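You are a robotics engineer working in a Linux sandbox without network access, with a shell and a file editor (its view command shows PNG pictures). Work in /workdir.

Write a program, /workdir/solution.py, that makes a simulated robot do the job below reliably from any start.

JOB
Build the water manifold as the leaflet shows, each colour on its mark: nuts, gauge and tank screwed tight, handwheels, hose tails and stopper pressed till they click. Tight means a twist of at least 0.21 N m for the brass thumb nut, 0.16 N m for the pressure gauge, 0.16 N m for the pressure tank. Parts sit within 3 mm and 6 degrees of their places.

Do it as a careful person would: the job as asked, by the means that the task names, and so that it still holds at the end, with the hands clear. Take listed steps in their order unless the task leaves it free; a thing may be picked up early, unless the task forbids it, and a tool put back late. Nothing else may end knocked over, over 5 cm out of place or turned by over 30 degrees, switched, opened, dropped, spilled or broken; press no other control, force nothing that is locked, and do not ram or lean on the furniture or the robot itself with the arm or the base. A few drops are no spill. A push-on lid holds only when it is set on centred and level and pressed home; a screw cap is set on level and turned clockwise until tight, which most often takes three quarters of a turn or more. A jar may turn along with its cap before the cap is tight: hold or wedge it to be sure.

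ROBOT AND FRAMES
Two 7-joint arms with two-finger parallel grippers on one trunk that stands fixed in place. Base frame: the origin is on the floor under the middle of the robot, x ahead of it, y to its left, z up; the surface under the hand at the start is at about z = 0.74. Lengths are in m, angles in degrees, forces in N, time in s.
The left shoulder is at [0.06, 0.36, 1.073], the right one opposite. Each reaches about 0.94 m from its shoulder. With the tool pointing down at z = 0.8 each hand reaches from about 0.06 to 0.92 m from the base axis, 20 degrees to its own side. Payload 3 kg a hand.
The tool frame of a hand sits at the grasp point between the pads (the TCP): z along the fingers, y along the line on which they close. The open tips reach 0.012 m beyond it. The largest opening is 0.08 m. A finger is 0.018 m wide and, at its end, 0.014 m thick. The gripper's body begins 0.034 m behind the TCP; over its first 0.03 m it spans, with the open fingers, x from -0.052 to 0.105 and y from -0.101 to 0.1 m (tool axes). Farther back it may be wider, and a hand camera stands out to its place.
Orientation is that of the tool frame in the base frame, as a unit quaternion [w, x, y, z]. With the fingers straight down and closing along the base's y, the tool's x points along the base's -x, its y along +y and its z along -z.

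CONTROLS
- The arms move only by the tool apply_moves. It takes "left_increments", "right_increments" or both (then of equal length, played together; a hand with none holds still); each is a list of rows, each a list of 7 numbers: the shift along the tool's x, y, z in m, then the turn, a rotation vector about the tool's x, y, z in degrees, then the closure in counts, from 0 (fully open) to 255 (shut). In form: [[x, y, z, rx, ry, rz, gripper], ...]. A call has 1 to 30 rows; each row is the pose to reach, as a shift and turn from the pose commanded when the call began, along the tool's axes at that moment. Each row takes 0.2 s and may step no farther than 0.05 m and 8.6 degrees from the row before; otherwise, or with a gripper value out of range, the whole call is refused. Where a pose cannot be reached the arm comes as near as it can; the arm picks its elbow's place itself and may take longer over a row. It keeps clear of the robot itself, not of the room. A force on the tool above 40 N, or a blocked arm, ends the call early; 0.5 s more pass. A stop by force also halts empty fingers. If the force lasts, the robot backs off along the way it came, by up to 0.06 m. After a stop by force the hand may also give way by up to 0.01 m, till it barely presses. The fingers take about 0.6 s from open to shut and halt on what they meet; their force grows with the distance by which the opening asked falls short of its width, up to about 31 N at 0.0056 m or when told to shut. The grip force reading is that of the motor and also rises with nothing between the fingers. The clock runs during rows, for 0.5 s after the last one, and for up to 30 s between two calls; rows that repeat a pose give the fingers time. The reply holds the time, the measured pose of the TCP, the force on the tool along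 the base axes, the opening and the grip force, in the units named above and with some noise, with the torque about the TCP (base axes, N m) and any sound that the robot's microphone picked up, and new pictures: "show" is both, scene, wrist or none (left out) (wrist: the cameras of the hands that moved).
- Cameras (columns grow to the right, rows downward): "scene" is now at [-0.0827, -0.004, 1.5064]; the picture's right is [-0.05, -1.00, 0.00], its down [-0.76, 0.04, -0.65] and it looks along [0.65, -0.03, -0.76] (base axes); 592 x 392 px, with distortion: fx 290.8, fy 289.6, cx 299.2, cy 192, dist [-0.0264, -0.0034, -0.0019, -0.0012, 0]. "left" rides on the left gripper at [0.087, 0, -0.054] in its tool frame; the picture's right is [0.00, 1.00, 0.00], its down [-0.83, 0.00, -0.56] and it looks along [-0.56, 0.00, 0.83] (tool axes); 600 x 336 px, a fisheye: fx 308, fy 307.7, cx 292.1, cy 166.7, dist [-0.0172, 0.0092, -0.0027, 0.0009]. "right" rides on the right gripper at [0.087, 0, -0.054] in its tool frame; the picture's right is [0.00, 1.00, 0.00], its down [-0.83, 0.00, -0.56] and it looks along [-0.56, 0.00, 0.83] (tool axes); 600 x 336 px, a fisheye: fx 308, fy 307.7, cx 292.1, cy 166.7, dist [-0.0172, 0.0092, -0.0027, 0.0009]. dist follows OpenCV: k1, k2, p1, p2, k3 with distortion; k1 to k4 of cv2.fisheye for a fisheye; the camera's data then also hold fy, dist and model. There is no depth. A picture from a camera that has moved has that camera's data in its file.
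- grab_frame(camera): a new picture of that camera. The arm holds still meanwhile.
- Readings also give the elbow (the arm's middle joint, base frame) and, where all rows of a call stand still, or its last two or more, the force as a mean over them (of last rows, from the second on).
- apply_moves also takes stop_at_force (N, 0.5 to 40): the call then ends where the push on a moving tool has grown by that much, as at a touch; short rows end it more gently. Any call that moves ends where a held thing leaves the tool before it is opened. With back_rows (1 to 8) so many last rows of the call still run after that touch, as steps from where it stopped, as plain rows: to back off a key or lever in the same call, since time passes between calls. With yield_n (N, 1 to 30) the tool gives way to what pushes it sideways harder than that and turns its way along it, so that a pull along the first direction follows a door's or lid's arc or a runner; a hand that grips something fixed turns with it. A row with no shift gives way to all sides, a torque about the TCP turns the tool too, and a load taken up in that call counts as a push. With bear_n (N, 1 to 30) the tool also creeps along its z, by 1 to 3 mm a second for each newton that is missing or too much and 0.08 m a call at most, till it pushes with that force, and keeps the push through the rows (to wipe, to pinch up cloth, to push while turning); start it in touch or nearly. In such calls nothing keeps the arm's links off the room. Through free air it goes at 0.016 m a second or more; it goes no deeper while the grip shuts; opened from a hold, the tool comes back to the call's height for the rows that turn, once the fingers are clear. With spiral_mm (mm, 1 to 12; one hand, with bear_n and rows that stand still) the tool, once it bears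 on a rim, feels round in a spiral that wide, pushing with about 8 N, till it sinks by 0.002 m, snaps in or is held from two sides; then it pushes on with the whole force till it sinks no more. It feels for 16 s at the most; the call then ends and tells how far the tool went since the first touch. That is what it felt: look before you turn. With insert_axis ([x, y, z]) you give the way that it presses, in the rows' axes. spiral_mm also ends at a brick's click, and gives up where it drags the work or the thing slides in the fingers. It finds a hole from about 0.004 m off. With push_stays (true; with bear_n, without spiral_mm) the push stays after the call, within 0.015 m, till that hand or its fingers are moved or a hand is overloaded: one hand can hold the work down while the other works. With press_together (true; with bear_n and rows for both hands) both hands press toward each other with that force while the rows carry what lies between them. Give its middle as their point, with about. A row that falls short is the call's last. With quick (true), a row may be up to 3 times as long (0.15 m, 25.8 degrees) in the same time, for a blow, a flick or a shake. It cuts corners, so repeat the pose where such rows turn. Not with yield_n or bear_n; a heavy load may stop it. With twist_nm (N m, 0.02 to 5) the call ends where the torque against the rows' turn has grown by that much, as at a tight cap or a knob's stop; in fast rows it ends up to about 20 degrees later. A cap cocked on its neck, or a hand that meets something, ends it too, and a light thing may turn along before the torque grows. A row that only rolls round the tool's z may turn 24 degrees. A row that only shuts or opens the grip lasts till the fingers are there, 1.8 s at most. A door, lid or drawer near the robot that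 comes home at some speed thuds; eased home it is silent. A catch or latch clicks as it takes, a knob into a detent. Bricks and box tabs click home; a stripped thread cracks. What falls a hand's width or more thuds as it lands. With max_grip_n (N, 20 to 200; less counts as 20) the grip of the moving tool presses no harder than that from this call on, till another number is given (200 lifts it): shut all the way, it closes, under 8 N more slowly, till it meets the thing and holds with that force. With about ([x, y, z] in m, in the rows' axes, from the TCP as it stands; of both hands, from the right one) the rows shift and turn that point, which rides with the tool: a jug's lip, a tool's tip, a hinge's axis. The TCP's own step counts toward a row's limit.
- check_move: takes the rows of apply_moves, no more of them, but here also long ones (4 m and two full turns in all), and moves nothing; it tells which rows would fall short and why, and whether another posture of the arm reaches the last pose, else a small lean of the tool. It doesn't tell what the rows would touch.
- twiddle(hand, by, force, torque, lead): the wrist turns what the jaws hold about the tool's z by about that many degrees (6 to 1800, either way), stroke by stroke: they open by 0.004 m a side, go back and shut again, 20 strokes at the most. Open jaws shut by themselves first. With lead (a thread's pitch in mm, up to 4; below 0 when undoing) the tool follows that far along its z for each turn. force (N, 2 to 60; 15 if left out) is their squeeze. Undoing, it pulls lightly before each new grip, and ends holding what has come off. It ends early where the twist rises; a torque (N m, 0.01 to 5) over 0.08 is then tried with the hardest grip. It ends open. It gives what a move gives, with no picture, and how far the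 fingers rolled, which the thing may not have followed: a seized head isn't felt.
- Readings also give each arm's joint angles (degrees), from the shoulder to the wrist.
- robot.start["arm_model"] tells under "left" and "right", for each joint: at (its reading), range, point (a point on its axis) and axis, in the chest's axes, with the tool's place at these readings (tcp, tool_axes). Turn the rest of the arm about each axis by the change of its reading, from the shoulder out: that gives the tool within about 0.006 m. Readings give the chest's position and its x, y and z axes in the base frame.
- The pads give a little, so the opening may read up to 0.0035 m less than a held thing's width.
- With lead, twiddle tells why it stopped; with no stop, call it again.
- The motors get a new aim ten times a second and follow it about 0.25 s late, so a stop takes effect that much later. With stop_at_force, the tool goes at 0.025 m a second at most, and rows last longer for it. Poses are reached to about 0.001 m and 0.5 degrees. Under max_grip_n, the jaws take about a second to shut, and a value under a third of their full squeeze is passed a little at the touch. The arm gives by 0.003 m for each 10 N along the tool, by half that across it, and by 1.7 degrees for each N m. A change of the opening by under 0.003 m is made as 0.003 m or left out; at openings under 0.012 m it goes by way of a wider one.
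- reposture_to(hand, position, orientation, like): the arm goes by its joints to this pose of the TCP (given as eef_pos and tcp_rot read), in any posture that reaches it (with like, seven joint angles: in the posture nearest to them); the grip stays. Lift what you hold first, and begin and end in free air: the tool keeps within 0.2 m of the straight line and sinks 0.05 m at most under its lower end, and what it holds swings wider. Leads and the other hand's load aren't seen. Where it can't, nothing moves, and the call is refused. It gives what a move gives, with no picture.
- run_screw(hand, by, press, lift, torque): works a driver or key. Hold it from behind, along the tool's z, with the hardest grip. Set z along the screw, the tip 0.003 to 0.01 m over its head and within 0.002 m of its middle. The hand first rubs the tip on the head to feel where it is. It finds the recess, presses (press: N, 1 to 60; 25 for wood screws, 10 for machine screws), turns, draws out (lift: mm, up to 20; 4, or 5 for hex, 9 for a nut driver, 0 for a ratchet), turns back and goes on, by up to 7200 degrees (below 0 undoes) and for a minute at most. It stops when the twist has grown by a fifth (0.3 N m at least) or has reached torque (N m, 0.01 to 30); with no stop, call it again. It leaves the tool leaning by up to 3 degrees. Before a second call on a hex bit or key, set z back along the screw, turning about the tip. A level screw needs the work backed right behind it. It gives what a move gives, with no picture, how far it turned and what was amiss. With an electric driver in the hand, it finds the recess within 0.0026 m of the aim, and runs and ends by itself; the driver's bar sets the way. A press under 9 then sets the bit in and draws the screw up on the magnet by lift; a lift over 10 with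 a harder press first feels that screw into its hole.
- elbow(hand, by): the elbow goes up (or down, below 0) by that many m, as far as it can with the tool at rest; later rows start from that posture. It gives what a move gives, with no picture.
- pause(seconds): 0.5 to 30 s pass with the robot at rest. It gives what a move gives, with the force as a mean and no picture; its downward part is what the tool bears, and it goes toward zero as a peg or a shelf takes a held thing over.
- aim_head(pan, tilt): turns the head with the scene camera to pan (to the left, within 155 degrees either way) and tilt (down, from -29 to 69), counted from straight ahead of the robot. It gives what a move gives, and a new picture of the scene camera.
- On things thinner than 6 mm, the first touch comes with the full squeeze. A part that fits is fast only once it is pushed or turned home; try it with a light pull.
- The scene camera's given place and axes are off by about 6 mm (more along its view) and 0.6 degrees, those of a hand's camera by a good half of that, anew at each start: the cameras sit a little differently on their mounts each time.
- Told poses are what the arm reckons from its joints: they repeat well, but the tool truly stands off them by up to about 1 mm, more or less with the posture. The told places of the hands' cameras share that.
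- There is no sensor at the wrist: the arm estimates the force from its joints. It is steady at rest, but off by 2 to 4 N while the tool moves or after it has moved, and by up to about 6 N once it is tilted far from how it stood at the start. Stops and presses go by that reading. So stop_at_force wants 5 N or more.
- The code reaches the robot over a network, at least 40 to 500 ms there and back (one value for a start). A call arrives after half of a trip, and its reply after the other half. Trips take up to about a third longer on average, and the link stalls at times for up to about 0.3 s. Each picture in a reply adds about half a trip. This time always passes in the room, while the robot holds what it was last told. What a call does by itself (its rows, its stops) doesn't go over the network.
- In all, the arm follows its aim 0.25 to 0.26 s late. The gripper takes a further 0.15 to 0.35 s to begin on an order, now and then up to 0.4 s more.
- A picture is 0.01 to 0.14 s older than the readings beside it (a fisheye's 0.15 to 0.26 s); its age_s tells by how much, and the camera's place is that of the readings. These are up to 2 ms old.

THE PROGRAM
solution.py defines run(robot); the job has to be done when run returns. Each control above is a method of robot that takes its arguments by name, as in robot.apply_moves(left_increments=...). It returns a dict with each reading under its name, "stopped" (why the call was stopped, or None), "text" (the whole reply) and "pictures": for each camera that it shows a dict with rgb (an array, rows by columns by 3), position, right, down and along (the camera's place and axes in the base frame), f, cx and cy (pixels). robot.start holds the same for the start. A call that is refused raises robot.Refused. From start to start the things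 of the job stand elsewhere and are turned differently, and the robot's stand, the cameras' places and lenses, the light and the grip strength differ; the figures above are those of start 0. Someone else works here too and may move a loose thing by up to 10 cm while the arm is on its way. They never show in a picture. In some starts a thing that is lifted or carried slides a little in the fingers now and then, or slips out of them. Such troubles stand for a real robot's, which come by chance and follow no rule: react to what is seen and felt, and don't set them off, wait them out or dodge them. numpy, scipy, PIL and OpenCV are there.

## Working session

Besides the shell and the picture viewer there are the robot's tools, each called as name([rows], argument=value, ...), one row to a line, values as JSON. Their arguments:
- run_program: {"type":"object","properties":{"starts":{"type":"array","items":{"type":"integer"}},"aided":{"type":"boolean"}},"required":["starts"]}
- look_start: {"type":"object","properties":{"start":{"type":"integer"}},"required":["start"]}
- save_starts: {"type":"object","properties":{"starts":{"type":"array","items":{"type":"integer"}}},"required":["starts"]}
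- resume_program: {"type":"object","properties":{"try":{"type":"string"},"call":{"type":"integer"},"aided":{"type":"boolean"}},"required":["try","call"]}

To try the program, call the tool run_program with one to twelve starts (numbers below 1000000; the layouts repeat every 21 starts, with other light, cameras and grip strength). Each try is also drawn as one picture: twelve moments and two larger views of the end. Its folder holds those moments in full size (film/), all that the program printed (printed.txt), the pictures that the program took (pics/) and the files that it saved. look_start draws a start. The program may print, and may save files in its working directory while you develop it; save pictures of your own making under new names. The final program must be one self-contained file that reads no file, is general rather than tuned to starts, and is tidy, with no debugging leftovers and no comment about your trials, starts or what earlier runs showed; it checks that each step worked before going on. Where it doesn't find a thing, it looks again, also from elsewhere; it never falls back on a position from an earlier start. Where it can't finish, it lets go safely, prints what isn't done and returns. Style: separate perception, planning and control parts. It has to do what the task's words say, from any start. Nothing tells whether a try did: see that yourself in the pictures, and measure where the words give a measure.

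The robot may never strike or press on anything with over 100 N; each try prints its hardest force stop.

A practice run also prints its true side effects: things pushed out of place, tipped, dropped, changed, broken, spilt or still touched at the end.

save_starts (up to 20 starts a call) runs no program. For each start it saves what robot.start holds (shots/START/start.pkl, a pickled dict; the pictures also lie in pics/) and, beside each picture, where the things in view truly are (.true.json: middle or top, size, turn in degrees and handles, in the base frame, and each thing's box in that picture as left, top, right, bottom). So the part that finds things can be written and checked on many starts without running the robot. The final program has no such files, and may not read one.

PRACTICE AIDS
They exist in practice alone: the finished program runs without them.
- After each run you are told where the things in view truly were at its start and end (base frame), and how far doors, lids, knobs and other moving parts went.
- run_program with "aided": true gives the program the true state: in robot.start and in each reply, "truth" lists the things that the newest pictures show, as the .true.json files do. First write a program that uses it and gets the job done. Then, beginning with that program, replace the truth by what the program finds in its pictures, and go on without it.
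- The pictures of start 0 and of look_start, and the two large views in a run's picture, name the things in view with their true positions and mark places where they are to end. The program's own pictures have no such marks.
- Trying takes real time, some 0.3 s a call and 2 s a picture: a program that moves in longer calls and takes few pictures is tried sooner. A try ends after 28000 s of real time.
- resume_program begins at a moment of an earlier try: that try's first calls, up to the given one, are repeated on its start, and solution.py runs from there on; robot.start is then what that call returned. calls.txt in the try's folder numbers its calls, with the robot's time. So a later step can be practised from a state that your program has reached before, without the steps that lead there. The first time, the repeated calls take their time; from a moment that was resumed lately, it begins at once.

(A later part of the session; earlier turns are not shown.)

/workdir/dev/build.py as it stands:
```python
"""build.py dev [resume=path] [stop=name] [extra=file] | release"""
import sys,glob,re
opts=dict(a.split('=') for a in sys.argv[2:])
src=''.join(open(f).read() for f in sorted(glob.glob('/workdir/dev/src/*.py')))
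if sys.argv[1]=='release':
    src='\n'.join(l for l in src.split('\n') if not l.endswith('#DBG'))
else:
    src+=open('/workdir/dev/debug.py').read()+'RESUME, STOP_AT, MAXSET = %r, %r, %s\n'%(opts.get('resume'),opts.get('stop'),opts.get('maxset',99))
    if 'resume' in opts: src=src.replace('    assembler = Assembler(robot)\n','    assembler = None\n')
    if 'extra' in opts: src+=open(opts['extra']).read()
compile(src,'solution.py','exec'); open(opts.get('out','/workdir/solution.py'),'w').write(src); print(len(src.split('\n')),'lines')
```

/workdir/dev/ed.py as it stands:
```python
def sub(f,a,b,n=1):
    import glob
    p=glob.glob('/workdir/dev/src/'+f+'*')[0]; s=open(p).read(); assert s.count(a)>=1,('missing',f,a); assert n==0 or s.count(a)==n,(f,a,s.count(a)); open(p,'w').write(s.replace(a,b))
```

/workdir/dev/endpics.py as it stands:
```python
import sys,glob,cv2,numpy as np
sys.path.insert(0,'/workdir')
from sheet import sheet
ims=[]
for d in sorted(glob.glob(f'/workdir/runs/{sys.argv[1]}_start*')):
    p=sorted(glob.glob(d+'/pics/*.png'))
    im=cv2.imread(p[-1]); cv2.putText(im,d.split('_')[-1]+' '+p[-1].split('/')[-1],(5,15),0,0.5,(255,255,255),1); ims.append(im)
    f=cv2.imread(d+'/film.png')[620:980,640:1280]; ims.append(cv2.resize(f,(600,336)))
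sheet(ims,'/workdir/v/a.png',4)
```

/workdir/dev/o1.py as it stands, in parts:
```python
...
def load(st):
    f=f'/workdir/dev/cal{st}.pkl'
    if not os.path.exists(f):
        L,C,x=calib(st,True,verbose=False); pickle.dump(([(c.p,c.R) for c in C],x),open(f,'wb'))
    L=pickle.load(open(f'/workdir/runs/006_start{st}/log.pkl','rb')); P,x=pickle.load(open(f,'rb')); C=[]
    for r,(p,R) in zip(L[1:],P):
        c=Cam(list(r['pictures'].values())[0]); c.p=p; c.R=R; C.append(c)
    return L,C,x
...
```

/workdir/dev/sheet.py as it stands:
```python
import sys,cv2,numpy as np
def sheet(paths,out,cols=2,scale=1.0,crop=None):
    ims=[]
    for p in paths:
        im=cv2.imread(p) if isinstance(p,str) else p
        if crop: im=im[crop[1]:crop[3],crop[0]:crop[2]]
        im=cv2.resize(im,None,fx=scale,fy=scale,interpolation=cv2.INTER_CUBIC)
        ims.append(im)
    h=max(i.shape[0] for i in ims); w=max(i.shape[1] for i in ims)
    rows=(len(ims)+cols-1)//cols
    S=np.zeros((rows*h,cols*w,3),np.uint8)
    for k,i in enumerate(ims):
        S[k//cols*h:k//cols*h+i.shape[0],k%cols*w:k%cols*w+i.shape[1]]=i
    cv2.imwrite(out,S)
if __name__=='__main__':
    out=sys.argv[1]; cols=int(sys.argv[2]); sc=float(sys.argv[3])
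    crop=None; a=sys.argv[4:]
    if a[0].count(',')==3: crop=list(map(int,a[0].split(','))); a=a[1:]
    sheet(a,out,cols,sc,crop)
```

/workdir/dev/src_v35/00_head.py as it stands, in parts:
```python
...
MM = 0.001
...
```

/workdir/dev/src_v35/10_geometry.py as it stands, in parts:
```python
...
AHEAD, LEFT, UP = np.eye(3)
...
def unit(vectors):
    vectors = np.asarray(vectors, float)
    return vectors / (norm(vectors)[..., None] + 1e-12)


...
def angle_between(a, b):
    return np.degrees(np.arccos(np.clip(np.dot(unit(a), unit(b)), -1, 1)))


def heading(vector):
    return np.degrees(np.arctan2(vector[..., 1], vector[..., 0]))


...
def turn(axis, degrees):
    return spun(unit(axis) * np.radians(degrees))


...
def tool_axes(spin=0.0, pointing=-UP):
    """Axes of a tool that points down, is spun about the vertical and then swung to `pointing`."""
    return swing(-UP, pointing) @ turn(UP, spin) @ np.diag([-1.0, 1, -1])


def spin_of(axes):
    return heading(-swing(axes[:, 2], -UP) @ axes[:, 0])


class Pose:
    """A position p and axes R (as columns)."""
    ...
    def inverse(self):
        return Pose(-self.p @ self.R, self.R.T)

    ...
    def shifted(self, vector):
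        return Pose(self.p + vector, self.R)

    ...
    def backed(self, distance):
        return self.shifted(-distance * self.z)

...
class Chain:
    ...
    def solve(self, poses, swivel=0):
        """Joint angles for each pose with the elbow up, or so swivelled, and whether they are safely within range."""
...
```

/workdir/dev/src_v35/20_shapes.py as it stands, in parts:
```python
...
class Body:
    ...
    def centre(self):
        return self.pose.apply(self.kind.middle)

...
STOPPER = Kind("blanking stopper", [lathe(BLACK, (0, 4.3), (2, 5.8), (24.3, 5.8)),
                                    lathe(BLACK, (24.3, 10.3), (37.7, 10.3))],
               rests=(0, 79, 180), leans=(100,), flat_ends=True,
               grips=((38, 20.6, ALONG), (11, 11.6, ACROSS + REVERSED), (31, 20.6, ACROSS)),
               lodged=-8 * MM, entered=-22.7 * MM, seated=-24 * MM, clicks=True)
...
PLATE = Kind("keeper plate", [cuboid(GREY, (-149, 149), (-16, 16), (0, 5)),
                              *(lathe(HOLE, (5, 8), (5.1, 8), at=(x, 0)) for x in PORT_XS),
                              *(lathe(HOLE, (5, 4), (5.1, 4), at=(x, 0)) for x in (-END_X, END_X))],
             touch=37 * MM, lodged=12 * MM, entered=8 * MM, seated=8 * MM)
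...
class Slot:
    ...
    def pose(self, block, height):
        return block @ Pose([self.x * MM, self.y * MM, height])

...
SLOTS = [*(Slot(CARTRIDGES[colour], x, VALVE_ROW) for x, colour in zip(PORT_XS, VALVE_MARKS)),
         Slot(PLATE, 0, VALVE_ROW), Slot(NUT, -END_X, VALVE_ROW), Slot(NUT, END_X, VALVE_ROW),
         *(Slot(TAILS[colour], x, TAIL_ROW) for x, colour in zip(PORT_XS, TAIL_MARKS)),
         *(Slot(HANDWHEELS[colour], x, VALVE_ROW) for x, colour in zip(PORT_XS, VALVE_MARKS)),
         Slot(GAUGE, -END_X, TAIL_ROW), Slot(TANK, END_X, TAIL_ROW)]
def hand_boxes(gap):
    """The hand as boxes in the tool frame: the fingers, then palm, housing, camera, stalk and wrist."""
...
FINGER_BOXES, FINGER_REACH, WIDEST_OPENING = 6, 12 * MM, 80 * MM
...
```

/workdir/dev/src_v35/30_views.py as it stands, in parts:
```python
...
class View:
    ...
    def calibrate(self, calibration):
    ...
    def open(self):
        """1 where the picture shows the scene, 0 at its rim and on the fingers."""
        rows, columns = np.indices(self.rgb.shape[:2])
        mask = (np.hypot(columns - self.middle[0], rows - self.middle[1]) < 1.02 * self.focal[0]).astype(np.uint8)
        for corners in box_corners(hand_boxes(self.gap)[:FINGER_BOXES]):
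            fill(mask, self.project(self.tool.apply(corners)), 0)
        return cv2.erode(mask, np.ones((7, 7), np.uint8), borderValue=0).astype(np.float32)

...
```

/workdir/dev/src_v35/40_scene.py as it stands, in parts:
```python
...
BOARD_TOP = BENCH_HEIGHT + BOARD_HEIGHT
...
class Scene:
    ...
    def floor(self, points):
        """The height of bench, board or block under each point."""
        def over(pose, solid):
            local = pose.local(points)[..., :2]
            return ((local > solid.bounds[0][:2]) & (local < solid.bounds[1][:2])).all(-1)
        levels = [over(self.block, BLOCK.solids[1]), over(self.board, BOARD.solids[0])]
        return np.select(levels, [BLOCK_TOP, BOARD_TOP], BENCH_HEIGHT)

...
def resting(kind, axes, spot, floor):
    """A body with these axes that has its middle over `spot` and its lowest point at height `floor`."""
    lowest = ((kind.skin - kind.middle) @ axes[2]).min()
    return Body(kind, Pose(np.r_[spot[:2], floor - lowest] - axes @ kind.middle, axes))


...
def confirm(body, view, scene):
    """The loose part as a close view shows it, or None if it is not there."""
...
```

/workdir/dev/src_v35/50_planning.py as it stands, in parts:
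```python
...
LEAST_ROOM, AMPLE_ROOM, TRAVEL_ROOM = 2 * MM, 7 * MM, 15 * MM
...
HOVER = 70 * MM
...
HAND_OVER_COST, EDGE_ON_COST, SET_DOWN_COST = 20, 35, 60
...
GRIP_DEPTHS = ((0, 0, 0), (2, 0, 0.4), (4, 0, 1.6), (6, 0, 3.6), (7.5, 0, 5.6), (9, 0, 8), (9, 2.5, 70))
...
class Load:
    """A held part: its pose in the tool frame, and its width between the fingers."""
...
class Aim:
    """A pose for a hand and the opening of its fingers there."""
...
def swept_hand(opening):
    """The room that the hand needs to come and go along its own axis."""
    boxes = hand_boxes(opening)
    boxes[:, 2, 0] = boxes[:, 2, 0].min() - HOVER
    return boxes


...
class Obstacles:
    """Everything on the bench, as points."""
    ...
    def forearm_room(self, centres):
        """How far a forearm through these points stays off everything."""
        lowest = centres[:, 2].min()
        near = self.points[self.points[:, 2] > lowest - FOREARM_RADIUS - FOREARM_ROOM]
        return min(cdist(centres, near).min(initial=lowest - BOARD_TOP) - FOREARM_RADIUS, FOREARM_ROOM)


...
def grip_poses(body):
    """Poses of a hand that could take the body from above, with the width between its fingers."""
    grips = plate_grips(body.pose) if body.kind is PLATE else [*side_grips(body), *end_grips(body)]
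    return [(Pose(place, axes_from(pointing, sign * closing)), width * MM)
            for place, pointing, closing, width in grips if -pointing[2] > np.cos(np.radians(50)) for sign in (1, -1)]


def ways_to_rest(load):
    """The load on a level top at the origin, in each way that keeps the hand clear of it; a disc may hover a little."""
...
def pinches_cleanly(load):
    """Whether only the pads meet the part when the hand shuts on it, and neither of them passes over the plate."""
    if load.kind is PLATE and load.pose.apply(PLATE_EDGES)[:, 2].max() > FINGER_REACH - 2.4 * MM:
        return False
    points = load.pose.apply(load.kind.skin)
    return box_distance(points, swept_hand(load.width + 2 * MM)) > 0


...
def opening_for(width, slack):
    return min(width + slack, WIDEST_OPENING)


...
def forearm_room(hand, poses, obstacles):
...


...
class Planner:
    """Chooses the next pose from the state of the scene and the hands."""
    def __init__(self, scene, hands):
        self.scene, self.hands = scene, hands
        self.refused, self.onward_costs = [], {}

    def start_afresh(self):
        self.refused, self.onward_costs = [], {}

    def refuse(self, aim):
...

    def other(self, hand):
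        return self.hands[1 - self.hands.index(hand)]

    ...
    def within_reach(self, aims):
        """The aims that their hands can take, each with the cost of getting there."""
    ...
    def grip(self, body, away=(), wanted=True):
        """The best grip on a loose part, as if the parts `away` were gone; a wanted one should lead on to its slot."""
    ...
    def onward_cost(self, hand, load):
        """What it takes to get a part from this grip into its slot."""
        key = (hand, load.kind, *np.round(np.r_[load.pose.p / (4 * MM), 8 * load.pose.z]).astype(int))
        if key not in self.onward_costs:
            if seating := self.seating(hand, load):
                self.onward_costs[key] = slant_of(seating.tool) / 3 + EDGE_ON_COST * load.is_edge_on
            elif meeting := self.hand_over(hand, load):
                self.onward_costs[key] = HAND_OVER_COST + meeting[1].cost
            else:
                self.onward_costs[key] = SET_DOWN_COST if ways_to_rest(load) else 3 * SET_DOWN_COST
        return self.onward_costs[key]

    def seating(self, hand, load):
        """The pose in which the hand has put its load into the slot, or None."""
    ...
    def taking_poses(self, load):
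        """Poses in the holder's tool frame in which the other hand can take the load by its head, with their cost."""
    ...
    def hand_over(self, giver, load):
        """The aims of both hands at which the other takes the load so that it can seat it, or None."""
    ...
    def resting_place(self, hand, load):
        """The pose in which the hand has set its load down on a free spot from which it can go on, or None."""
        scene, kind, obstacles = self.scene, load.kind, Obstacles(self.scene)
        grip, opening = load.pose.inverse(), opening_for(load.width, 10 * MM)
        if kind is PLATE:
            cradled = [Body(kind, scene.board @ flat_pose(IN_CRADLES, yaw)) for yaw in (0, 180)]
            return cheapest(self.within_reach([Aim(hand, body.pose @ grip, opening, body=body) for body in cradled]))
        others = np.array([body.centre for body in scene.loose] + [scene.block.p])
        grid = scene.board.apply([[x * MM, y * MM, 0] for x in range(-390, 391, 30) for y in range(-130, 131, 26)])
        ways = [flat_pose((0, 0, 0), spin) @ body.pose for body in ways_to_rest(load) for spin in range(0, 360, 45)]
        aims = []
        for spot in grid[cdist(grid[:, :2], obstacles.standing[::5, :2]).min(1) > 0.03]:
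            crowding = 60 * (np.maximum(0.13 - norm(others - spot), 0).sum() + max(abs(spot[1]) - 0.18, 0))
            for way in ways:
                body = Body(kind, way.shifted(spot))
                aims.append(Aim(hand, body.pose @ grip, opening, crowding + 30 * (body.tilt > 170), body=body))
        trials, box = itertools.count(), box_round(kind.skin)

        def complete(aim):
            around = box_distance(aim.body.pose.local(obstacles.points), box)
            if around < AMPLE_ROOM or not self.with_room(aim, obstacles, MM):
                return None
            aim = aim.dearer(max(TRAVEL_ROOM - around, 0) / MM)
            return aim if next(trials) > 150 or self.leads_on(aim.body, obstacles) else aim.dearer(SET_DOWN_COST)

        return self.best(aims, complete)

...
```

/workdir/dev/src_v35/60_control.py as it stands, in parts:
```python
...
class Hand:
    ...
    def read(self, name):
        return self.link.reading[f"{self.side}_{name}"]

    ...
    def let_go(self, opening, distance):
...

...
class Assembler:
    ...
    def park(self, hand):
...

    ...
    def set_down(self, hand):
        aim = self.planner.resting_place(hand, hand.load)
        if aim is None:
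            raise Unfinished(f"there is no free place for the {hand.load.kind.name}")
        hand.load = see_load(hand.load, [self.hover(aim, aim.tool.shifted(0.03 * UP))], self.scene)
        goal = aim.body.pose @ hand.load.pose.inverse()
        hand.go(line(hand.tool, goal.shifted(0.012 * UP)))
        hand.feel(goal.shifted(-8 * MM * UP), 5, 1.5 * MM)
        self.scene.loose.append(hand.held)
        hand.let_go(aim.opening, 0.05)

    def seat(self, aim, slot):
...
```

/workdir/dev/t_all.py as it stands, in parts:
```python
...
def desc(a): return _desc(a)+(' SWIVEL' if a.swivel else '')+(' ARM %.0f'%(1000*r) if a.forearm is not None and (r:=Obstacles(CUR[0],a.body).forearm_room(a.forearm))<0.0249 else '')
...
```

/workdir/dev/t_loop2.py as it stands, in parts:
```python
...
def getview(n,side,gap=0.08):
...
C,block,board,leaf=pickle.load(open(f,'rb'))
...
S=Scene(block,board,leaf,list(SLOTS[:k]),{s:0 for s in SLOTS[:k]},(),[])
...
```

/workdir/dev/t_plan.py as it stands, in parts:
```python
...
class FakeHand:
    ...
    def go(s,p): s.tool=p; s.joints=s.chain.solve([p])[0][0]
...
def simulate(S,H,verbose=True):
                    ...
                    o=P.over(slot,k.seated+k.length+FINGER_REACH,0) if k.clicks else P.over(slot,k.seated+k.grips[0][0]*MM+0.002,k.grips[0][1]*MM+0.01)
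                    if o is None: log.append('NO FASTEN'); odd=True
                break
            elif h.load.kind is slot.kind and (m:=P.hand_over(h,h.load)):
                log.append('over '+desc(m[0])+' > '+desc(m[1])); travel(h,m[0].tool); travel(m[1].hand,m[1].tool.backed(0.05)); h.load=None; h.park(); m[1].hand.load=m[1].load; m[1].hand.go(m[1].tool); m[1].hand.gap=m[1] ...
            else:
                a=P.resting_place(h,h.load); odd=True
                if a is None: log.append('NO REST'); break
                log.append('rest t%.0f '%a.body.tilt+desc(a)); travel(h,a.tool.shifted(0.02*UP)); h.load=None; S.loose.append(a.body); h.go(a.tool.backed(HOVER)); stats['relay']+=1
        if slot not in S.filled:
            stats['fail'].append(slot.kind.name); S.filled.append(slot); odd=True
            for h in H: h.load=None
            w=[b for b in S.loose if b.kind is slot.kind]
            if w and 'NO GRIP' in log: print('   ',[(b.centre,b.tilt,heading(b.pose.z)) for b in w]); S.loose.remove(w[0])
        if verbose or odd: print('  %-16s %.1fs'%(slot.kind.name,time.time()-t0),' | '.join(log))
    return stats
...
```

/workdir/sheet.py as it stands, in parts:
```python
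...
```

```bash
cd /workdir && python3 - <<'E'
exec(open('/workdir/dev/ed.py').read())
sub('50','''        self.refused, self.onward_costs = [], {}

    def start_afresh(self):
        self.refused, self.onward_costs = [], {}
''','''        self.refused, self.laid_down, self.onward_costs = [], [], {}

    def start_afresh(self):
        self.refused, self.laid_down, self.onward_costs = [], [], {}
''')
sub('50','''    def other(self, hand):
''','''    def note_set_down(self, body):
        """Keeps later plans from going round in circles: to set such a part down again costs more, most of all there."""
        self.laid_down.append(body)
        self.onward_costs = {}

    def other(self, hand):
'''.replace("Keeps later plans from going round in circles: to set such a part down again costs more, most of all there.","Keeps plans from going in circles: setting such a part down again costs more, most of all there."))
sub('50','''                self.onward_costs[key] = SET_DOWN_COST if ways_to_rest(load) else 3 * SET_DOWN_COST
''','''                repeats = sum(body.kind is load.kind for body in self.laid_down)
                self.onward_costs[key] = SET_DOWN_COST * ((1 if ways_to_rest(load) else 3) + repeats)
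''')
sub('50','''[body.centre for body in scene.loose] + [scene.block.p])''','''[body.centre for body in scene.loose + self.laid_down] + [scene.block.p])''')
sub('60','''        self.scene.loose.append(hand.held)
        hand.let_go(aim.opening, 0.05)''','''        self.scene.loose.append(hand.held)
        self.planner.note_set_down(hand.held)
        hand.let_go(aim.opening, 0.05)''')
E
diff -r dev/src_v35 dev/src
sed -i 's/h.load=None; S.loose.append(a.body); h.go(a.tool.backed(HOVER)); stats/h.load=None; S.loose.append(a.body); P.note_set_down(a.body); h.go(a.tool.backed(HOVER)); stats/' dev/t_plan.py
cat > dev/t_loop3.py <<'E'
exec(open('/workdir/dev/t_loop2.py').read().split("if __name__=='__main__':\n  print(block")[0])
n=int(sys.argv[1]); v=getview(n,'left',0.037).calibrate(C['left'])
b=resting(STOPPER,turn(LEFT,79),(0.298,0.035),BOARD_TOP); S.loose=[b]; b=confirm(b,v,S)
for dz in (0,-1,-2):
    c=Body(b.kind,b.pose.shifted(dz*MM*UP)); S.loose=[c]; P=Planner(S,H); H[0].go(v.tool); P.note_set_down(c); t=time.time()
    a=P.grip(c); m=P.hand_over(a.hand,a.load)
    print(n,dz,'tilt %.1f'%c.tilt,desc(a),'load',(a.load.pose.p*1000).round(1),'onward',round(P.onward_cost(a.hand,a.load)),'hand-over',bool(m),'%.0fs'%(time.time()-t),flush=True)
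    if not m:
        S.loose=[]; r=P.resting_place(a.hand,a.load); print('   rest',desc(r))
E
nproc; (for n in 419 432 460 551; do python3 dev/t_loop3.py $n & done; for l in 16 15 3; do python3 dev/t_all.py q $l 2>&1 | cut -c1-380 > /tmp/tall_$l.txt & done; wait); cat /tmp/tall_16.txt /tmp/tall_15.txt /tmp/tall_3.txt
```

```text
diff -r dev/src_v35/50_planning.py dev/src/50_planning.py
363c363
<         self.refused, self.onward_costs = [], {}
---
>         self.refused, self.laid_down, self.onward_costs = [], [], {}
366c366
<         self.refused, self.onward_costs = [], {}
---
>         self.refused, self.laid_down, self.onward_costs = [], [], {}
372a373,377
>     def note_set_down(self, body):
>         """Keeps plans from going in circles: setting such a part down again costs more, most of all there."""
>         self.laid_down.append(body)
>         self.onward_costs = {}
> 
500c505,506
<                 self.onward_costs[key] = SET_DOWN_COST if ways_to_rest(load) else 3 * SET_DOWN_COST
---
>                 repeats = sum(body.kind is load.kind for body in self.laid_down)
>                 self.onward_costs[key] = SET_DOWN_COST * ((1 if ways_to_rest(load) else 3) + repeats)
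572c578
<         others = np.array([body.centre for body in scene.loose] + [scene.block.p])
---
>         others = np.array([body.centre for body in scene.loose + self.laid_down] + [scene.block.p])
diff -r dev/src_v35/60_control.py dev/src/60_control.py
475a476
>         self.planner.note_set_down(hand.held)
2
551 0 tilt 77.6 L (0.31 0.04 0.764) spin 1 tilt 0 open 37 cost 126 load [30.4  0.  10.4] onward 120 hand-over False 9s
432 0 tilt 77.4 L (0.31 0.04 0.764) spin 0 tilt 0 open 37 cost 125 load [30.2  0.  11. ] onward 120 hand-over False 9s
419 0 tilt 77.4 L (0.31 0.04 0.764) spin 1 tilt 0 open 37 cost 127 load [30.2  0.  11. ] onward 120 hand-over False 11s
460 0 tilt 79.0 L (0.29 0.04 0.764) spin -0 tilt 0 open 28 cost 38 load [10.8  0.   9.6] onward 30 hand-over True 12s
   rest L (0.33 0.16 0.764) spin -0 tilt 1 open 31 cost 1
551 -1 tilt 77.6 L (0.31 0.04 0.763) spin 1 tilt 0 open 37 cost 127 load [30.4  0.  10.4] onward 120 hand-over False 9s
   rest L (0.33 0.16 0.764) spin -0 tilt 2 open 31 cost 1
432 -1 tilt 77.4 L (0.31 0.04 0.763) spin 0 tilt 0 open 37 cost 126 load [30.2  0.  11. ] onward 120 hand-over False 9s
460 -1 tilt 79.0 L (0.29 0.04 0.763) spin -0 tilt 0 open 28 cost 39 load [10.8  0.   9.6] onward 30 hand-over True 11s
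   rest L (0.33 0.16 0.764) spin -0 tilt 2 open 31 cost 2
419 -1 tilt 77.4 L (0.31 0.04 0.763) spin 1 tilt 0 open 37 cost 127 load [30.2  0.  11. ] onward 120 hand-over False 9s
   rest L (0.33 0.16 0.764) spin -0 tilt 1 open 31 cost 1
551 -2 tilt 77.6 L (0.31 0.04 0.764) spin 1 tilt 0 open 37 cost 128 load [30.4  0.  12.4] onward 120 hand-over False 8s
460 -2 tilt 79.0 L (0.29 0.04 0.764) spin -0 tilt 0 open 28 cost 40 load [10.8  0.  11.1] onward 30 hand-over True 10s
   rest L (0.33 0.16 0.764) spin -0 tilt 2 open 31 cost 1
432 -2 tilt 77.4 L (0.31 0.04 0.764) spin 0 tilt 0 open 37 cost 127 load [30.2  0.  13. ] onward 120 hand-over False 8s
   rest L (0.33 0.16 0.764) spin -0 tilt 2 open 31 cost 2
419 -2 tilt 77.4 L (0.31 0.04 0.764) spin 1 tilt 0 open 37 cost 129 load [30.2  0.  13. ] onward 120 hand-over False 8s
   rest L (0.33 0.16 0.766) spin -0 tilt 1 open 31 cost 1
   rest L (0.33 0.16 0.766) spin -0 tilt 2 open 31 cost 1
   rest L (0.33 0.16 0.766) spin -0 tilt 2 open 31 cost 2
== 16 /workdir/runs/033_start163 17
  thumb nut        2.2s pick  t0 slant 25 R (0.31 -0.41 0.768) spin -45 tilt 25 open 45 cost 21 | seat R (0.41 -0.16 0.837) spin -49 tilt 25 open 43 cost 7
  blue hose tail   19.2s pick  t90 slant 90 R (0.48 -0.31 0.763) spin 75 tilt 0 open 21 cost 32 | over R (0.42 0.00 0.950) spin 90 tilt 45 open 22 cost 0 > L (0.42 0.03 0.978) spin 90 tilt 45 open 26 cost 0 | seat L (0.47 0.05 0.831) spin 20 tilt 0 open 26 cost 1
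  blue hose tail   10.9s pick  t90 slant 90 R (0.45 -0.39 0.763) spin -1 tilt 0 open 17 cost 41 | over R (0.42 0.00 0.950) spin 90 tilt 45 open 22 cost 0 > L (0.42 0.03 0.978) spin 90 tilt 45 open 26 cost 0 | seat L (0.47 0.00 0.831) spin 15 tilt 0 open 26 cost 1
  red hose tail    9.5s pick  t92 slant 70 L (0.26 0.18 0.765) spin -49 tilt 26 open 28 cost 31 | over L (0.42 0.00 0.950) spin -90 tilt 35 open 22 cost 1 > R (0.42 -0.03 0.983) spin 90 tilt 35 open 26 cost 1 | seat R (0.47 -0.05 0.831) spin 142 tilt 0 open 26 cost 1
  blanking stopper 8.3s pick  t79 slant 110 L (0.27 0.37 0.766) spin -43 tilt 31 open 37 cost 130 | rest t79 L (0.31 0.04 0.766) spin 180 tilt 31 open 31 cost 8 | pick  t79 slant 79 L (0.29 0.04 0.764) spin -0 tilt 0 open 28 cost 39 | over L (0.42 0.00 0.950) spin -90 tilt 40 open 22 cost 10 > R (0.42 -0.02 0.967) spin 90 tilt 40 open 35 cost 10 | seat R (0.47 -0.10 0.817) spin
  blue handwheel   4.1s pick  t42 slant 42 R (0.50 -0.45 0.763) spin 104 tilt 10 open 49 cost 72 | rest t0 R (0.32 -0.17 0.765) spin 135 tilt 42 open 43 cost 11 | pick  t0 slant 0 R (0.32 -0.17 0.764) spin 45 tilt 0 open 49 cost 3 | seat R (0.41 0.00 0.843) spin 61 tilt 0 open 47 cost 1
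   {'ho': 7, 'relay': 2, 'fail': [], 'rows': 646} 128s
== 15 /workdir/runs/031_start141 17
  thumb nut        7.3s pick  t0 slant 25 R (0.32 -0.37 0.757) spin -0 tilt 25 open 45 cost 18 | seat R (0.48 -0.29 0.836) spin -41 tilt 25 open 43 cost 6
  blue hose tail   29.2s pick  t90 slant 90 R (0.47 -0.54 0.763) spin 20 tilt 0 open 29 cost 33 | over R (0.42 0.00 0.950) spin 90 tilt 45 open 30 cost 0 > L (0.42 0.02 0.969) spin 90 tilt 45 open 26 cost 0 | seat L (0.54 -0.07 0.832) spin 16 tilt 0 open 26 cost 3
  blue hose tail   34.1s pick  t90 slant 90 R (0.79 -0.50 0.760) spin 94 tilt 15 open 25 cost 91 | rest t90 R (0.39 0.03 0.768) spin 180 tilt 0 open 30 cost 3 | pick  t90 slant 90 L (0.38 0.03 0.763) spin -0 tilt 0 open 36 cost 27 | over L (0.42 0.00 0.950) spin -90 tilt 45 open 30 cost 0 > R (0.42 -0.02 0.969) spin -90 tilt 45 open 26 cost 0 | seat R (0.54 -0.12 0.832) spin -3
      path leaves the reach left [ 0.31 -0.08  0.79] [ 0.48 -0.23  0.87] [1 1 1 1 1 1 1 1 1 1 0 0 0 1 1 1] [ 55.  26.   0. 115.  14.  29. 110.]
  red handwheel    2.7s pick  t39 slant 25 L (0.31 -0.08 0.762) spin -13 tilt 16 open 49 cost 25 | seat L (0.48 -0.23 0.845) spin 71 tilt 25 open 47 cost 12
  pressure tank    15.0s pick  t92 slant 92 R (0.59 -0.38 0.774) spin -65 tilt 0 open 66 cost 63 | rest t90 R (0.43 0.12 0.774) spin 90 tilt 2 open 60 cost 7 | pick  t90 slant 90 L (0.43 0.12 0.774) spin -90 tilt 0 open 66 cost 26 | over L (0.42 0.00 0.950) spin -90 tilt 45 open 60 cost 0 > R (0.42 -0.02 0.971) spin -90 tilt 45 open 64 cost 0 | seat R (0.54 -0.28 0.877) spin 12
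   {'ho': 5, 'relay': 2, 'fail': [], 'rows': 620} 155s
== 3 /workdir/runs/032_start150 17
  blue cartridge   12.1s pick  t81 slant 81 R (0.45 -0.41 0.755) spin -93 tilt 0 open 32 cost 31 | over R (0.42 0.00 0.950) spin 90 tilt 41 open 33 cost 0 > L (0.42 0.02 0.974) spin -90 tilt 41 open 25 cost 0 | seat L (0.43 0.07 0.820) spin -150 tilt 0 open 25 cost 1
  red cartridge    5.5s pick  t0 slant 25 L (0.32 0.43 0.796) spin -45 tilt 25 open 27 cost 21 | seat L (0.43 -0.04 0.822) spin 149 tilt 25 open 25 cost 8
  blanking stopper 9.8s pick  t79 slant 79 R (0.31 0.32 0.767) spin 93 tilt 15 open 57 cost 88 | rest t79 R (0.30 -0.02 0.765) spin 135 tilt 0 open 51 cost 2 | pick  t79 slant 90 R (0.30 -0.03 0.764) spin 48 tilt 11 open 28 cost 38 | over R (0.42 0.00 0.950) spin 90 tilt 45 open 22 cost 3 > L (0.42 0.03 0.965) spin 90 tilt 45 open 35 cost 3 | seat L (0.49 -0.04 0.817) spin 30 t
  red handwheel    3.3s pick  t18 slant 18 R (0.26 0.27 0.756) spin 2 tilt 0 open 49 cost 20 | seat R (0.43 -0.04 0.841) spin -50 tilt 18 open 47 cost 5
      path leaves the reach right [ 0.59 -0.09  0.8 ] [0.42 0.   0.95] [1 1 0 0 0 0 1 1 1 1 1 1 1 1 1 1] [  33.   15.    0.  132.   35.   27. -205.]
   {'ho': 6, 'relay': 1, 'fail': [], 'rows': 615} 130s
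```

```bash
cd /workdir && grep -n "^ALONG\|^ACROSS\|^REVERSED\|ALONG, ACROSS" -A1 dev/src/20_shapes.py; cat > dev/t_loop4.py <<'E'
exec(open('/workdir/dev/t_loop2.py').read().split("if __name__=='__main__':\n  print(block")[0])
P=Planner(S,H)
for tilt in (72,75,76,77,77.4,78,79,81):
    b=resting(STOPPER,turn(LEFT,tilt),(0.298,0.035),BOARD_TOP); S.loose=[b]; O=Obstacles(S,b); out=[]
    for tool,w in grip_poses(b):
        if w>0.015 or abs(tool.y[1])<0.999 or tool.y[1]<0: continue
        for back,short,c in GRIP_DEPTHS:
            t=tool.shifted(back*MM*unit(UP-tool.y[2]*tool.y)); L=Load(STOPPER,t.inverse()@b.pose,w)
            room=O.room(t.shifted(short*MM*UP),swept_hand(w+0.016))
            if room>=LEAST_ROOM:
                holder=np.vstack([hand_boxes(w)[:FINGER_BOXES], swept_hand(opening_for(w,10*MM))])
                tp=[round(x[3],1) for x in P.taking_poses(L)]
                out.append('slant %.0f back %s/%s clean %d take %s'%(angle_between(L.pose.z,-UP),back,short,pinches_cleanly(L),tp)); break
        else: out.append('slant %.0f no room'%angle_between((tool.inverse()@b.pose).z,-UP))
    print(tilt,' | '.join(out))
E
python3 dev/t_loop4.py; grep -n -B2 -A16 "^def hand_boxes" dev/src/*.py
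```

```text
120:ALONG, ACROSS, REVERSED = (0, 25, 45), (90, 70, 110, 130), (180, 155)
121-
72 slant 70 back 6/0 clean 1 take [] | slant 72 back 6/0 clean 1 take [] | slant 110 no room | slant 90 back 7.5/0 clean 1 take [np.float64(6.6), np.float64(3.6), np.float64(6.6), np.float64(3.6)]
75 slant 70 back 6/0 clean 1 take [] | slant 75 back 6/0 clean 1 take [] | slant 110 no room | slant 90 back 7.5/0 clean 1 take [np.float64(5.9), np.float64(3.0), np.float64(5.9), np.float64(3.0)]
76 slant 70 back 6/0 clean 1 take [] | slant 76 back 6/0 clean 1 take [] | slant 110 no room | slant 90 back 7.5/0 clean 1 take [np.float64(5.6), np.float64(3.0), np.float64(5.6), np.float64(3.0)]
77 slant 70 back 6/0 clean 1 take [] | slant 77 back 6/0 clean 1 take [] | slant 110 no room | slant 90 back 7.5/0 clean 1 take [np.float64(5.4), np.float64(3.0), np.float64(5.4), np.float64(3.0)]
77.4 slant 70 back 7.5/0 clean 1 take [] | slant 77 back 6/0 clean 1 take [] | slant 110 no room | slant 90 back 7.5/0 clean 1 take [np.float64(5.3), np.float64(3.0), np.float64(5.3), np.float64(3.0)]
78 slant 70 back 7.5/0 clean 1 take [] | slant 110 no room | slant 78 back 6/0 clean 1 take [] | slant 90 back 7.5/0 clean 1 take [np.float64(5.1), np.float64(3.0), np.float64(5.1), np.float64(3.0)]
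79 slant 70 back 7.5/0 clean 1 take [] | slant 110 back 9/2.5 clean 0 take [np.float64(9.4), np.float64(9.4), np.float64(6.0), np.float64(3.4), np.float64(6.0), np.float64(3.4)] | slant 79 back 6/0 clean 1 take [np.float64(9.7)] | slant 90 back 7.5/0 clean 1 take [np.float64(4.9), np.float64(3.0), np.float64(4.9), np.float64(3.0)]
81 slant 130 no room | slant 70 back 7.5/0 clean 1 take [] | slant 110 back 7.5/0 clean 1 take [np.float64(8.3), np.float64(8.3), np.float64(4.0), np.float64(3.0), np.float64(4.0), np.float64(3.0)] | slant 81 back 6/0 clean 1 take [np.float64(5.3)] | slant 90 back 6/0 clean 1 take [np.float64(4.0), np.float64(3.0), np.float64(4.0), np.float64(3.0)]
dev/src/20_shapes.py-234-
dev/src/20_shapes.py-235-
dev/src/20_shapes.py:236:def hand_boxes(gap):
dev/src/20_shapes.py-237-    """The hand as boxes in the tool frame: the fingers, then palm, housing, camera, stalk and wrist."""
dev/src/20_shapes.py-238-    h = gap / 2 / MM
dev/src/20_shapes.py-239-    finger = [((-9, 9), (h, h + 14), (-34, 12)), ((-10, 10), (h, h + 19), (-34, -6)),
dev/src/20_shapes.py-240-              ((-11, 11), (h, h + 26), (-34, -16))]
dev/src/20_shapes.py-241-    mirrored = [(x, (-y[1], -y[0]), z) for x, y, z in finger]
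dev/src/20_shapes.py-242-    body = [((-18, 18), (-101, 101), (-60, -34)), ((-23, 23), (-102, 102), (-100, -60)),
dev/src/20_shapes.py-243-            ((-27, 27), (-70, 70), (-100, -40)), ((-53, -25), (-20, 20), (-82, -38)),
dev/src/20_shapes.py-244-            ((70, 118), (-20, 20), (-85, -41)), ((25, 75), (-12, 12), (-100, -60)),
dev/src/20_shapes.py-245-            ((-60, 60), (-60, 60), (-290, -100))]
dev/src/20_shapes.py-246-    return np.array(finger + mirrored + body) * MM
dev/src/20_shapes.py-247-
dev/src/20_shapes.py-248-
dev/src/20_shapes.py-249-FINGER_BOXES, FINGER_REACH, WIDEST_OPENING = 6, 12 * MM, 80 * MM
dev/src/20_shapes.py-250-
dev/src/20_shapes.py-251-# The edges of a pad that the hand's camera sees, as pairs of ends; y counts from the pad's face.
dev/src/20_shapes.py-252-PAD_EDGES = np.array([((8.13, 4, 10.14), (8.13, 8.5, 10.14)), ((8.13, 10.07, 7.1), (8.13, 10.07, -2.7)),
```

```bash
cd /workdir && cat > dev/t_loop4.py <<'E'
exec(open('/workdir/dev/t_loop2.py').read().split("if __name__=='__main__':\n  print(block")[0])
P=Planner(S,H); H[0].go(Pose([0.3,0.036,0.835],tool_axes()))
for tilt in (77.4,79):
    b=resting(STOPPER,turn(LEFT,tilt),(0.298,0.035),BOARD_TOP); S.loose=[b]; O=Obstacles(S,b); P.start_afresh()
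    for tool,w in grip_poses(b):
        if w>0.015 or abs(tool.y[1])<0.999: continue
        for h in H:
            r=P.within_reach([Aim(h,tool,w,body=b)])
            t=tool.shifted(7.5*MM*unit(UP-tool.y[2]*tool.y)); L=Load(STOPPER,t.inverse()@b.pose,w)
            print(tilt,h.side,'slant %.0f'%angle_between(L.pose.z,-UP),'spin %.0f'%spin_of(tool.R),'solved',h.chain.solve([tool,tool.backed(HOVER)])[1],'reach',[round(a.cost) for a in r],
              r and ('arm %.1f'%(1000*O.forearm_room(r[0].forearm)),'room %.1f'%(1000*O.room(t,swept_hand(w+0.016))),'ho',bool(P.hand_over(h,L)),'onward',round(P.onward_cost(h,L))))
E
python3 dev/t_loop4.py; grep -n -A32 "def solve" dev/src/10_geometry.py
```

```text
77.4 left slant 70 spin 0 solved [ True  True] reach [2] ('arm 25.0', 'room 6.2', 'ho', False, 'onward', 60)
77.4 right slant 70 spin 0 solved [ True  True] reach [5] ('arm 25.0', 'room 6.2', 'ho', False, 'onward', 60)
77.4 left slant 70 spin 180 solved [ True  True] reach [4] ('arm 25.0', 'room -9.4', 'ho', False, 'onward', 60)
77.4 right slant 70 spin 180 solved [ True  True] reach [6] ('arm 25.0', 'room -9.4', 'ho', False, 'onward', 60)
77.4 left slant 77 spin 0 solved [ True  True] reach [0] ('arm 25.0', 'room 9.2', 'ho', False, 'onward', 60)
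77.4 right slant 77 spin 0 solved [ True  True] reach [4] ('arm 25.0', 'room 9.2', 'ho', False, 'onward', 60)
77.4 left slant 77 spin 180 solved [ True  True] reach [2] ('arm 25.0', 'room 0.0', 'ho', False, 'onward', 60)
77.4 right slant 77 spin 180 solved [ True  True] reach [4] ('arm 25.0', 'room 0.0', 'ho', False, 'onward', 60)
77.4 left slant 110 spin 0 solved [False False] reach [] []
77.4 right slant 110 spin 0 solved [False False] reach [] []
77.4 left slant 110 spin 180 solved [ True  True] reach [] []
77.4 right slant 110 spin 180 solved [ True  True] reach [] []
77.4 left slant 90 spin 0 solved [False  True] reach [] []
77.4 right slant 90 spin 0 solved [False  True] reach [] []
77.4 left slant 90 spin 180 solved [ True  True] reach [4] ('arm 25.0', 'room 4.3', 'ho', False, 'onward', 60)
77.4 right slant 90 spin 180 solved [ True  True] reach [6] ('arm 25.0', 'room 4.3', 'ho', False, 'onward', 60)
79 left slant 70 spin 0 solved [ True  True] reach [2] ('arm 25.0', 'room 5.4', 'ho', False, 'onward', 60)
79 right slant 70 spin 0 solved [ True  True] reach [6] ('arm 25.0', 'room 5.4', 'ho', False, 'onward', 60)
79 left slant 70 spin 180 solved [ True  True] reach [4] ('arm 25.0', 'room -12.9', 'ho', False, 'onward', 60)
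79 right slant 70 spin 180 solved [ True  True] reach [6] ('arm 25.0', 'room -12.9', 'ho', False, 'onward', 60)
79 left slant 110 spin 0 solved [False False] reach [] []
79 right slant 110 spin 0 solved [False False] reach [] []
79 left slant 110 spin 180 solved [ True  True] reach [] []
79 right slant 110 spin 180 solved [ True  True] reach [] []
79 left slant 79 spin -0 solved [ True  True] reach [0] ('arm 25.0', 'room 9.2', 'ho', True, 'onward', 30)
79 right slant 79 spin -0 solved [ True  True] reach [4] ('arm 25.0', 'room 9.2', 'ho', True, 'onward', 30)
79 left slant 79 spin 180 solved [ True  True] reach [2] ('arm 25.0', 'room 0.0', 'ho', False, 'onward', 60)
79 right slant 79 spin 180 solved [ True  True] reach [4] ('arm 25.0', 'room 0.0', 'ho', False, 'onward', 60)
79 left slant 90 spin 0 solved [False  True] reach [] []
79 right slant 90 spin 0 solved [False  True] reach [] []
79 left slant 90 spin 180 solved [ True  True] reach [4] ('arm 25.0', 'room 4.7', 'ho', False, 'onward', 60)
79 right slant 90 spin 180 solved [ True  True] reach [6] ('arm 25.0', 'room 4.7', 'ho', False, 'onward', 60)
125:    def solve(self, poses, swivel=0):
126-        """Joint angles for each pose with the elbow up, or so swivelled, and whether they are safely within range."""
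127-        goal_p, goal_R = np.array([pose.p for pose in poses]), np.array([pose.R for pose in poses])
128-        joints, free = np.tile(self.rest, (len(poses), 1)), [0, 1, 3, 4, 5]
129-        joints[:, 2] = np.radians(swivel)
130-        joints[:, 0] = self.axes[0, 2] * np.radians(heading(goal_p - 0.2 * goal_R[..., 2] - self.shoulder))
131-        for _ in range(14):
132-            p, R, axes, points = self.forward(joints)
133-            miss = np.hstack([goal_p - p, 0.2 * (goal_R[..., 2] - R[..., 2])])
134-            shifts, swings = np.cross(axes, p[:, None] - points), np.cross(axes, R[:, None, :, 2])
135-            J = np.concatenate([shifts, 0.2 * swings], 2)[:, free]
136-            step = np.linalg.solve(J @ J.transpose(0, 2, 1) + 2e-4 * np.eye(5), J @ miss[..., None])[..., 0]
137-            joints[:, free] += step / np.maximum(1, 2 * np.abs(step).max(1, keepdims=True))
138-        x, goal_x = R[..., 0], goal_R[..., 0]
139-        roll = np.arctan2((np.cross(x, goal_x) * axes[:, 6]).sum(1), (x * goal_x).sum(1))
140-        middle = self.limits[6].mean()
141-        joints[:, 6] = middle + np.radians(wrap(np.degrees(joints[:, 6] + roll - middle)))
142-        inside = (joints > self.limits[:, 0]) & (joints < self.limits[:, 1])
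143-        return joints, inside.all(1) & (norm(miss) < 3 * MM)
144-
145-    def track(self, joints, poses):
146-        """The joint angles along the poses as the arm takes them, which is with the least motion of its joints."""
147-        path = []
148-        for pose in poses:
149-            for _ in range(3):
150-                p, R, axes, points = (value[0] for value in self.forward(joints[None]))
151-                J = np.hstack([np.cross(axes, p - points), axes]).T
152-                miss = np.r_[pose.p - p, Rotation.from_matrix(pose.R @ R.T).as_rotvec()]
153-                joints = joints + J.T @ np.linalg.solve(J @ J.T + 1e-5 * np.eye(6), miss)
154-            path.append(joints)
155-        return np.array(path)
156-
157-    def spin_change(self, joints, start, goal):
```

```bash
cd /workdir && cat > dev/t_loop5.py <<'E'
exec(open('/workdir/dev/t_loop2.py').read().split("if __name__=='__main__':\n  print(block")[0])
P=Planner(S,H); H[0].go(Pose([0.3,0.036,0.835],tool_axes()))
x,y,hd,tilt=map(float,sys.argv[1:5])
b=resting(STOPPER,turn(UP,hd)@turn(LEFT,tilt),(x,y),BOARD_TOP)
for i in range(6):
    S.loose=[b]; t=time.time(); a=P.grip(b); S.loose=[]; m=P.hand_over(a.hand,a.load); a.hand.go(a.tool)
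    print(sys.argv[1:],i,'at',b.centre.round(3),'heading %.0f'%heading(b.pose.z),desc(a),'hand-over',bool(m),'%.0fs'%(time.time()-t),flush=True)
    if m: break
    t=time.time(); r=P.resting_place(a.hand,a.load); P.note_set_down(r.body); a.hand.go(r.tool); print('    rest',desc(r),'%.0fs'%(time.time()-t))
    b=resting(STOPPER,turn(UP,heading(r.body.pose.z))@turn(LEFT,tilt),r.body.centre,BOARD_TOP)
E
python3 dev/t_loop5.py 0.277 0.362 180 77 > /tmp/l1.txt & python3 dev/t_loop5.py 0.298 0.035 0 76 > /tmp/l2.txt; wait; cat /tmp/l1.txt /tmp/l2.txt
```

```text
['0.277', '0.362', '180', '77'] 0 at [0.28 0.36 0.76] heading 180 L (0.27 0.36 0.765) spin -0 tilt 33 open 37 cost 83 hand-over False 0s
    rest L (0.30 0.14 0.764) spin -135 tilt 31 open 31 cost 7 1s
['0.277', '0.362', '180', '77'] 1 at [0.3  0.13 0.76] heading 45 R (0.29 0.12 0.766) spin 45 tilt 13 open 28 cost 43 hand-over True 3s
['0.298', '0.035', '0', '76'] 0 at [0.3  0.04 0.76] heading 0 L (0.31 0.04 0.764) spin 0 tilt 0 open 37 cost 63 hand-over False 3s
    rest L (0.31 0.04 0.762) spin -0 tilt 3 open 31 cost 1 0s
['0.298', '0.035', '0', '76'] 1 at [0.3  0.04 0.76] heading -0 L (0.31 0.04 0.764) spin -0 tilt 0 open 37 cost 123 hand-over False 4s
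    rest L (0.33 0.16 0.762) spin -0 tilt 3 open 31 cost 2 1s
['0.298', '0.035', '0', '76'] 2 at [0.32 0.16 0.76] heading -0 R (0.31 0.16 0.766) spin -0 tilt 14 open 28 cost 45 hand-over True 3s
```

```bash
cd /workdir && cat > dev/t_loop6.py <<'E'
exec(open('/workdir/dev/t_loop2.py').read().split("if __name__=='__main__':\n  print(block")[0])
rng=np.random.default_rng(int(sys.argv[1])); t0=time.time()
kinds=[]; [kinds.append(s.kind) for s in SLOTS if s.kind is not PLATE and s.kind not in kinds and 'red' not in s.kind.name]
while time.time()-t0<200:
    kind=STOPPER if rng.random()<0.35 else kinds[rng.integers(len(kinds))]
    k=[s.kind for s in SLOTS].index(kind); S.filled=list(SLOTS[:k])
    P=Planner(S,H); [h.park() for h in H]; bias=rng.choice([-3,-2,2,3]); dz=rng.choice([-1,0,1])*MM
    tilt=rng.choice([t for t in kind.rests if t>0]); spot=(rng.uniform(0.275,0.32),rng.uniform(-0.4,0.36)) if rng.random()<0.7 else (rng.uniform(0.3,0.6),rng.choice([-0.43,0.38]))
    def seen(hd,tilt,spot):
        b=resting(kind,turn(UP,hd)@turn(LEFT,tilt+bias*(0<round(tilt)<180)),spot,S.floor(np.r_[spot[:2],0])); return Body(kind,b.pose.shifted(dz*UP))
    b=seen(rng.uniform(0,360),tilt,np.array(spot)); res='LOOP'; first=(b.centre.round(3),round(heading(b.pose.z)))
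    for i in range(7):
        S.loose=[b]; a=P.grip(b); S.loose=[]
        if not a: res='no grip'; break
        a.hand.go(a.tool)
        if P.seating(a.hand,a.load) or P.hand_over(a.hand,a.load): res='ok'; break
        r=P.resting_place(a.hand,a.load)
        if not r: res='NO REST'; break
        P.note_set_down(r.body); a.hand.go(r.tool); b=seen(heading(r.body.pose.z),min(kind.rests,key=lambda t:abs(t-r.body.tilt)),r.body.centre)
    print(kind.name,'tilt',tilt,'bias',bias,first,res,'set-downs',i,flush=True)
E
export OMP_NUM_THREADS=1; python3 dev/t_loop6.py 1 > /tmp/l1.txt 2>&1 & python3 dev/t_loop6.py 2 > /tmp/l2.txt 2>&1; wait; cat /tmp/l1.txt /tmp/l2.txt | awk '{print $(NF-2),$NF}' | sort | uniq -c;  cat /tmp/l1.txt /tmp/l2.txt | grep -v "ok set-downs [01]"
```

```text
      1 grip 0
     41 ok 0
     12 ok 1
      2 ok 2
      1 ok 4
blanking stopper tilt 79 bias -3 (array([ 0.59, -0.43,  0.76]), -99) ok set-downs 2
blanking stopper tilt 79 bias -2 (array([0.31, 0.33, 0.76]), 54) ok set-downs 2
thumb nut tilt 180 bias 3 (array([0.32, 0.05, 0.76]), -84) no grip set-downs 0
blanking stopper tilt 79 bias -3 (array([0.33, 0.38, 0.76]), -7) ok set-downs 4
```

```bash
cd /workdir && python3 dev/build.py release && cp solution.py dev/release_v36.py && cp -r dev/src dev/src_v36 && awk 'length>120' solution.py | wc -l && grep -c DBG solution.py; diff dev/release_v35.py solution.py; python3 -c "import solution" && echo ok; python3 dev/endpics.py 036
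```

```text
2540 lines
0
0
1618c1618
<         self.refused, self.onward_costs = [], {}
---
>         self.refused, self.laid_down, self.onward_costs = [], [], {}
1621c1621
<         self.refused, self.onward_costs = [], {}
---
>         self.refused, self.laid_down, self.onward_costs = [], [], {}
1627a1628,1632
>     def note_set_down(self, body):
>         """Keeps plans from going in circles: setting such a part down again costs more, most of all there."""
>         self.laid_down.append(body)
>         self.onward_costs = {}
> 
1755c1760,1761
<                 self.onward_costs[key] = SET_DOWN_COST if ways_to_rest(load) else 3 * SET_DOWN_COST
---
>                 repeats = sum(body.kind is load.kind for body in self.laid_down)
>                 self.onward_costs[key] = SET_DOWN_COST * ((1 if ways_to_rest(load) else 3) + repeats)
1827c1833
<         others = np.array([body.centre for body in scene.loose] + [scene.block.p])
---
>         others = np.array([body.centre for body in scene.loose + self.laid_down] + [scene.block.p])
2334a2341
>         self.planner.note_set_down(hand.held)
ok
```

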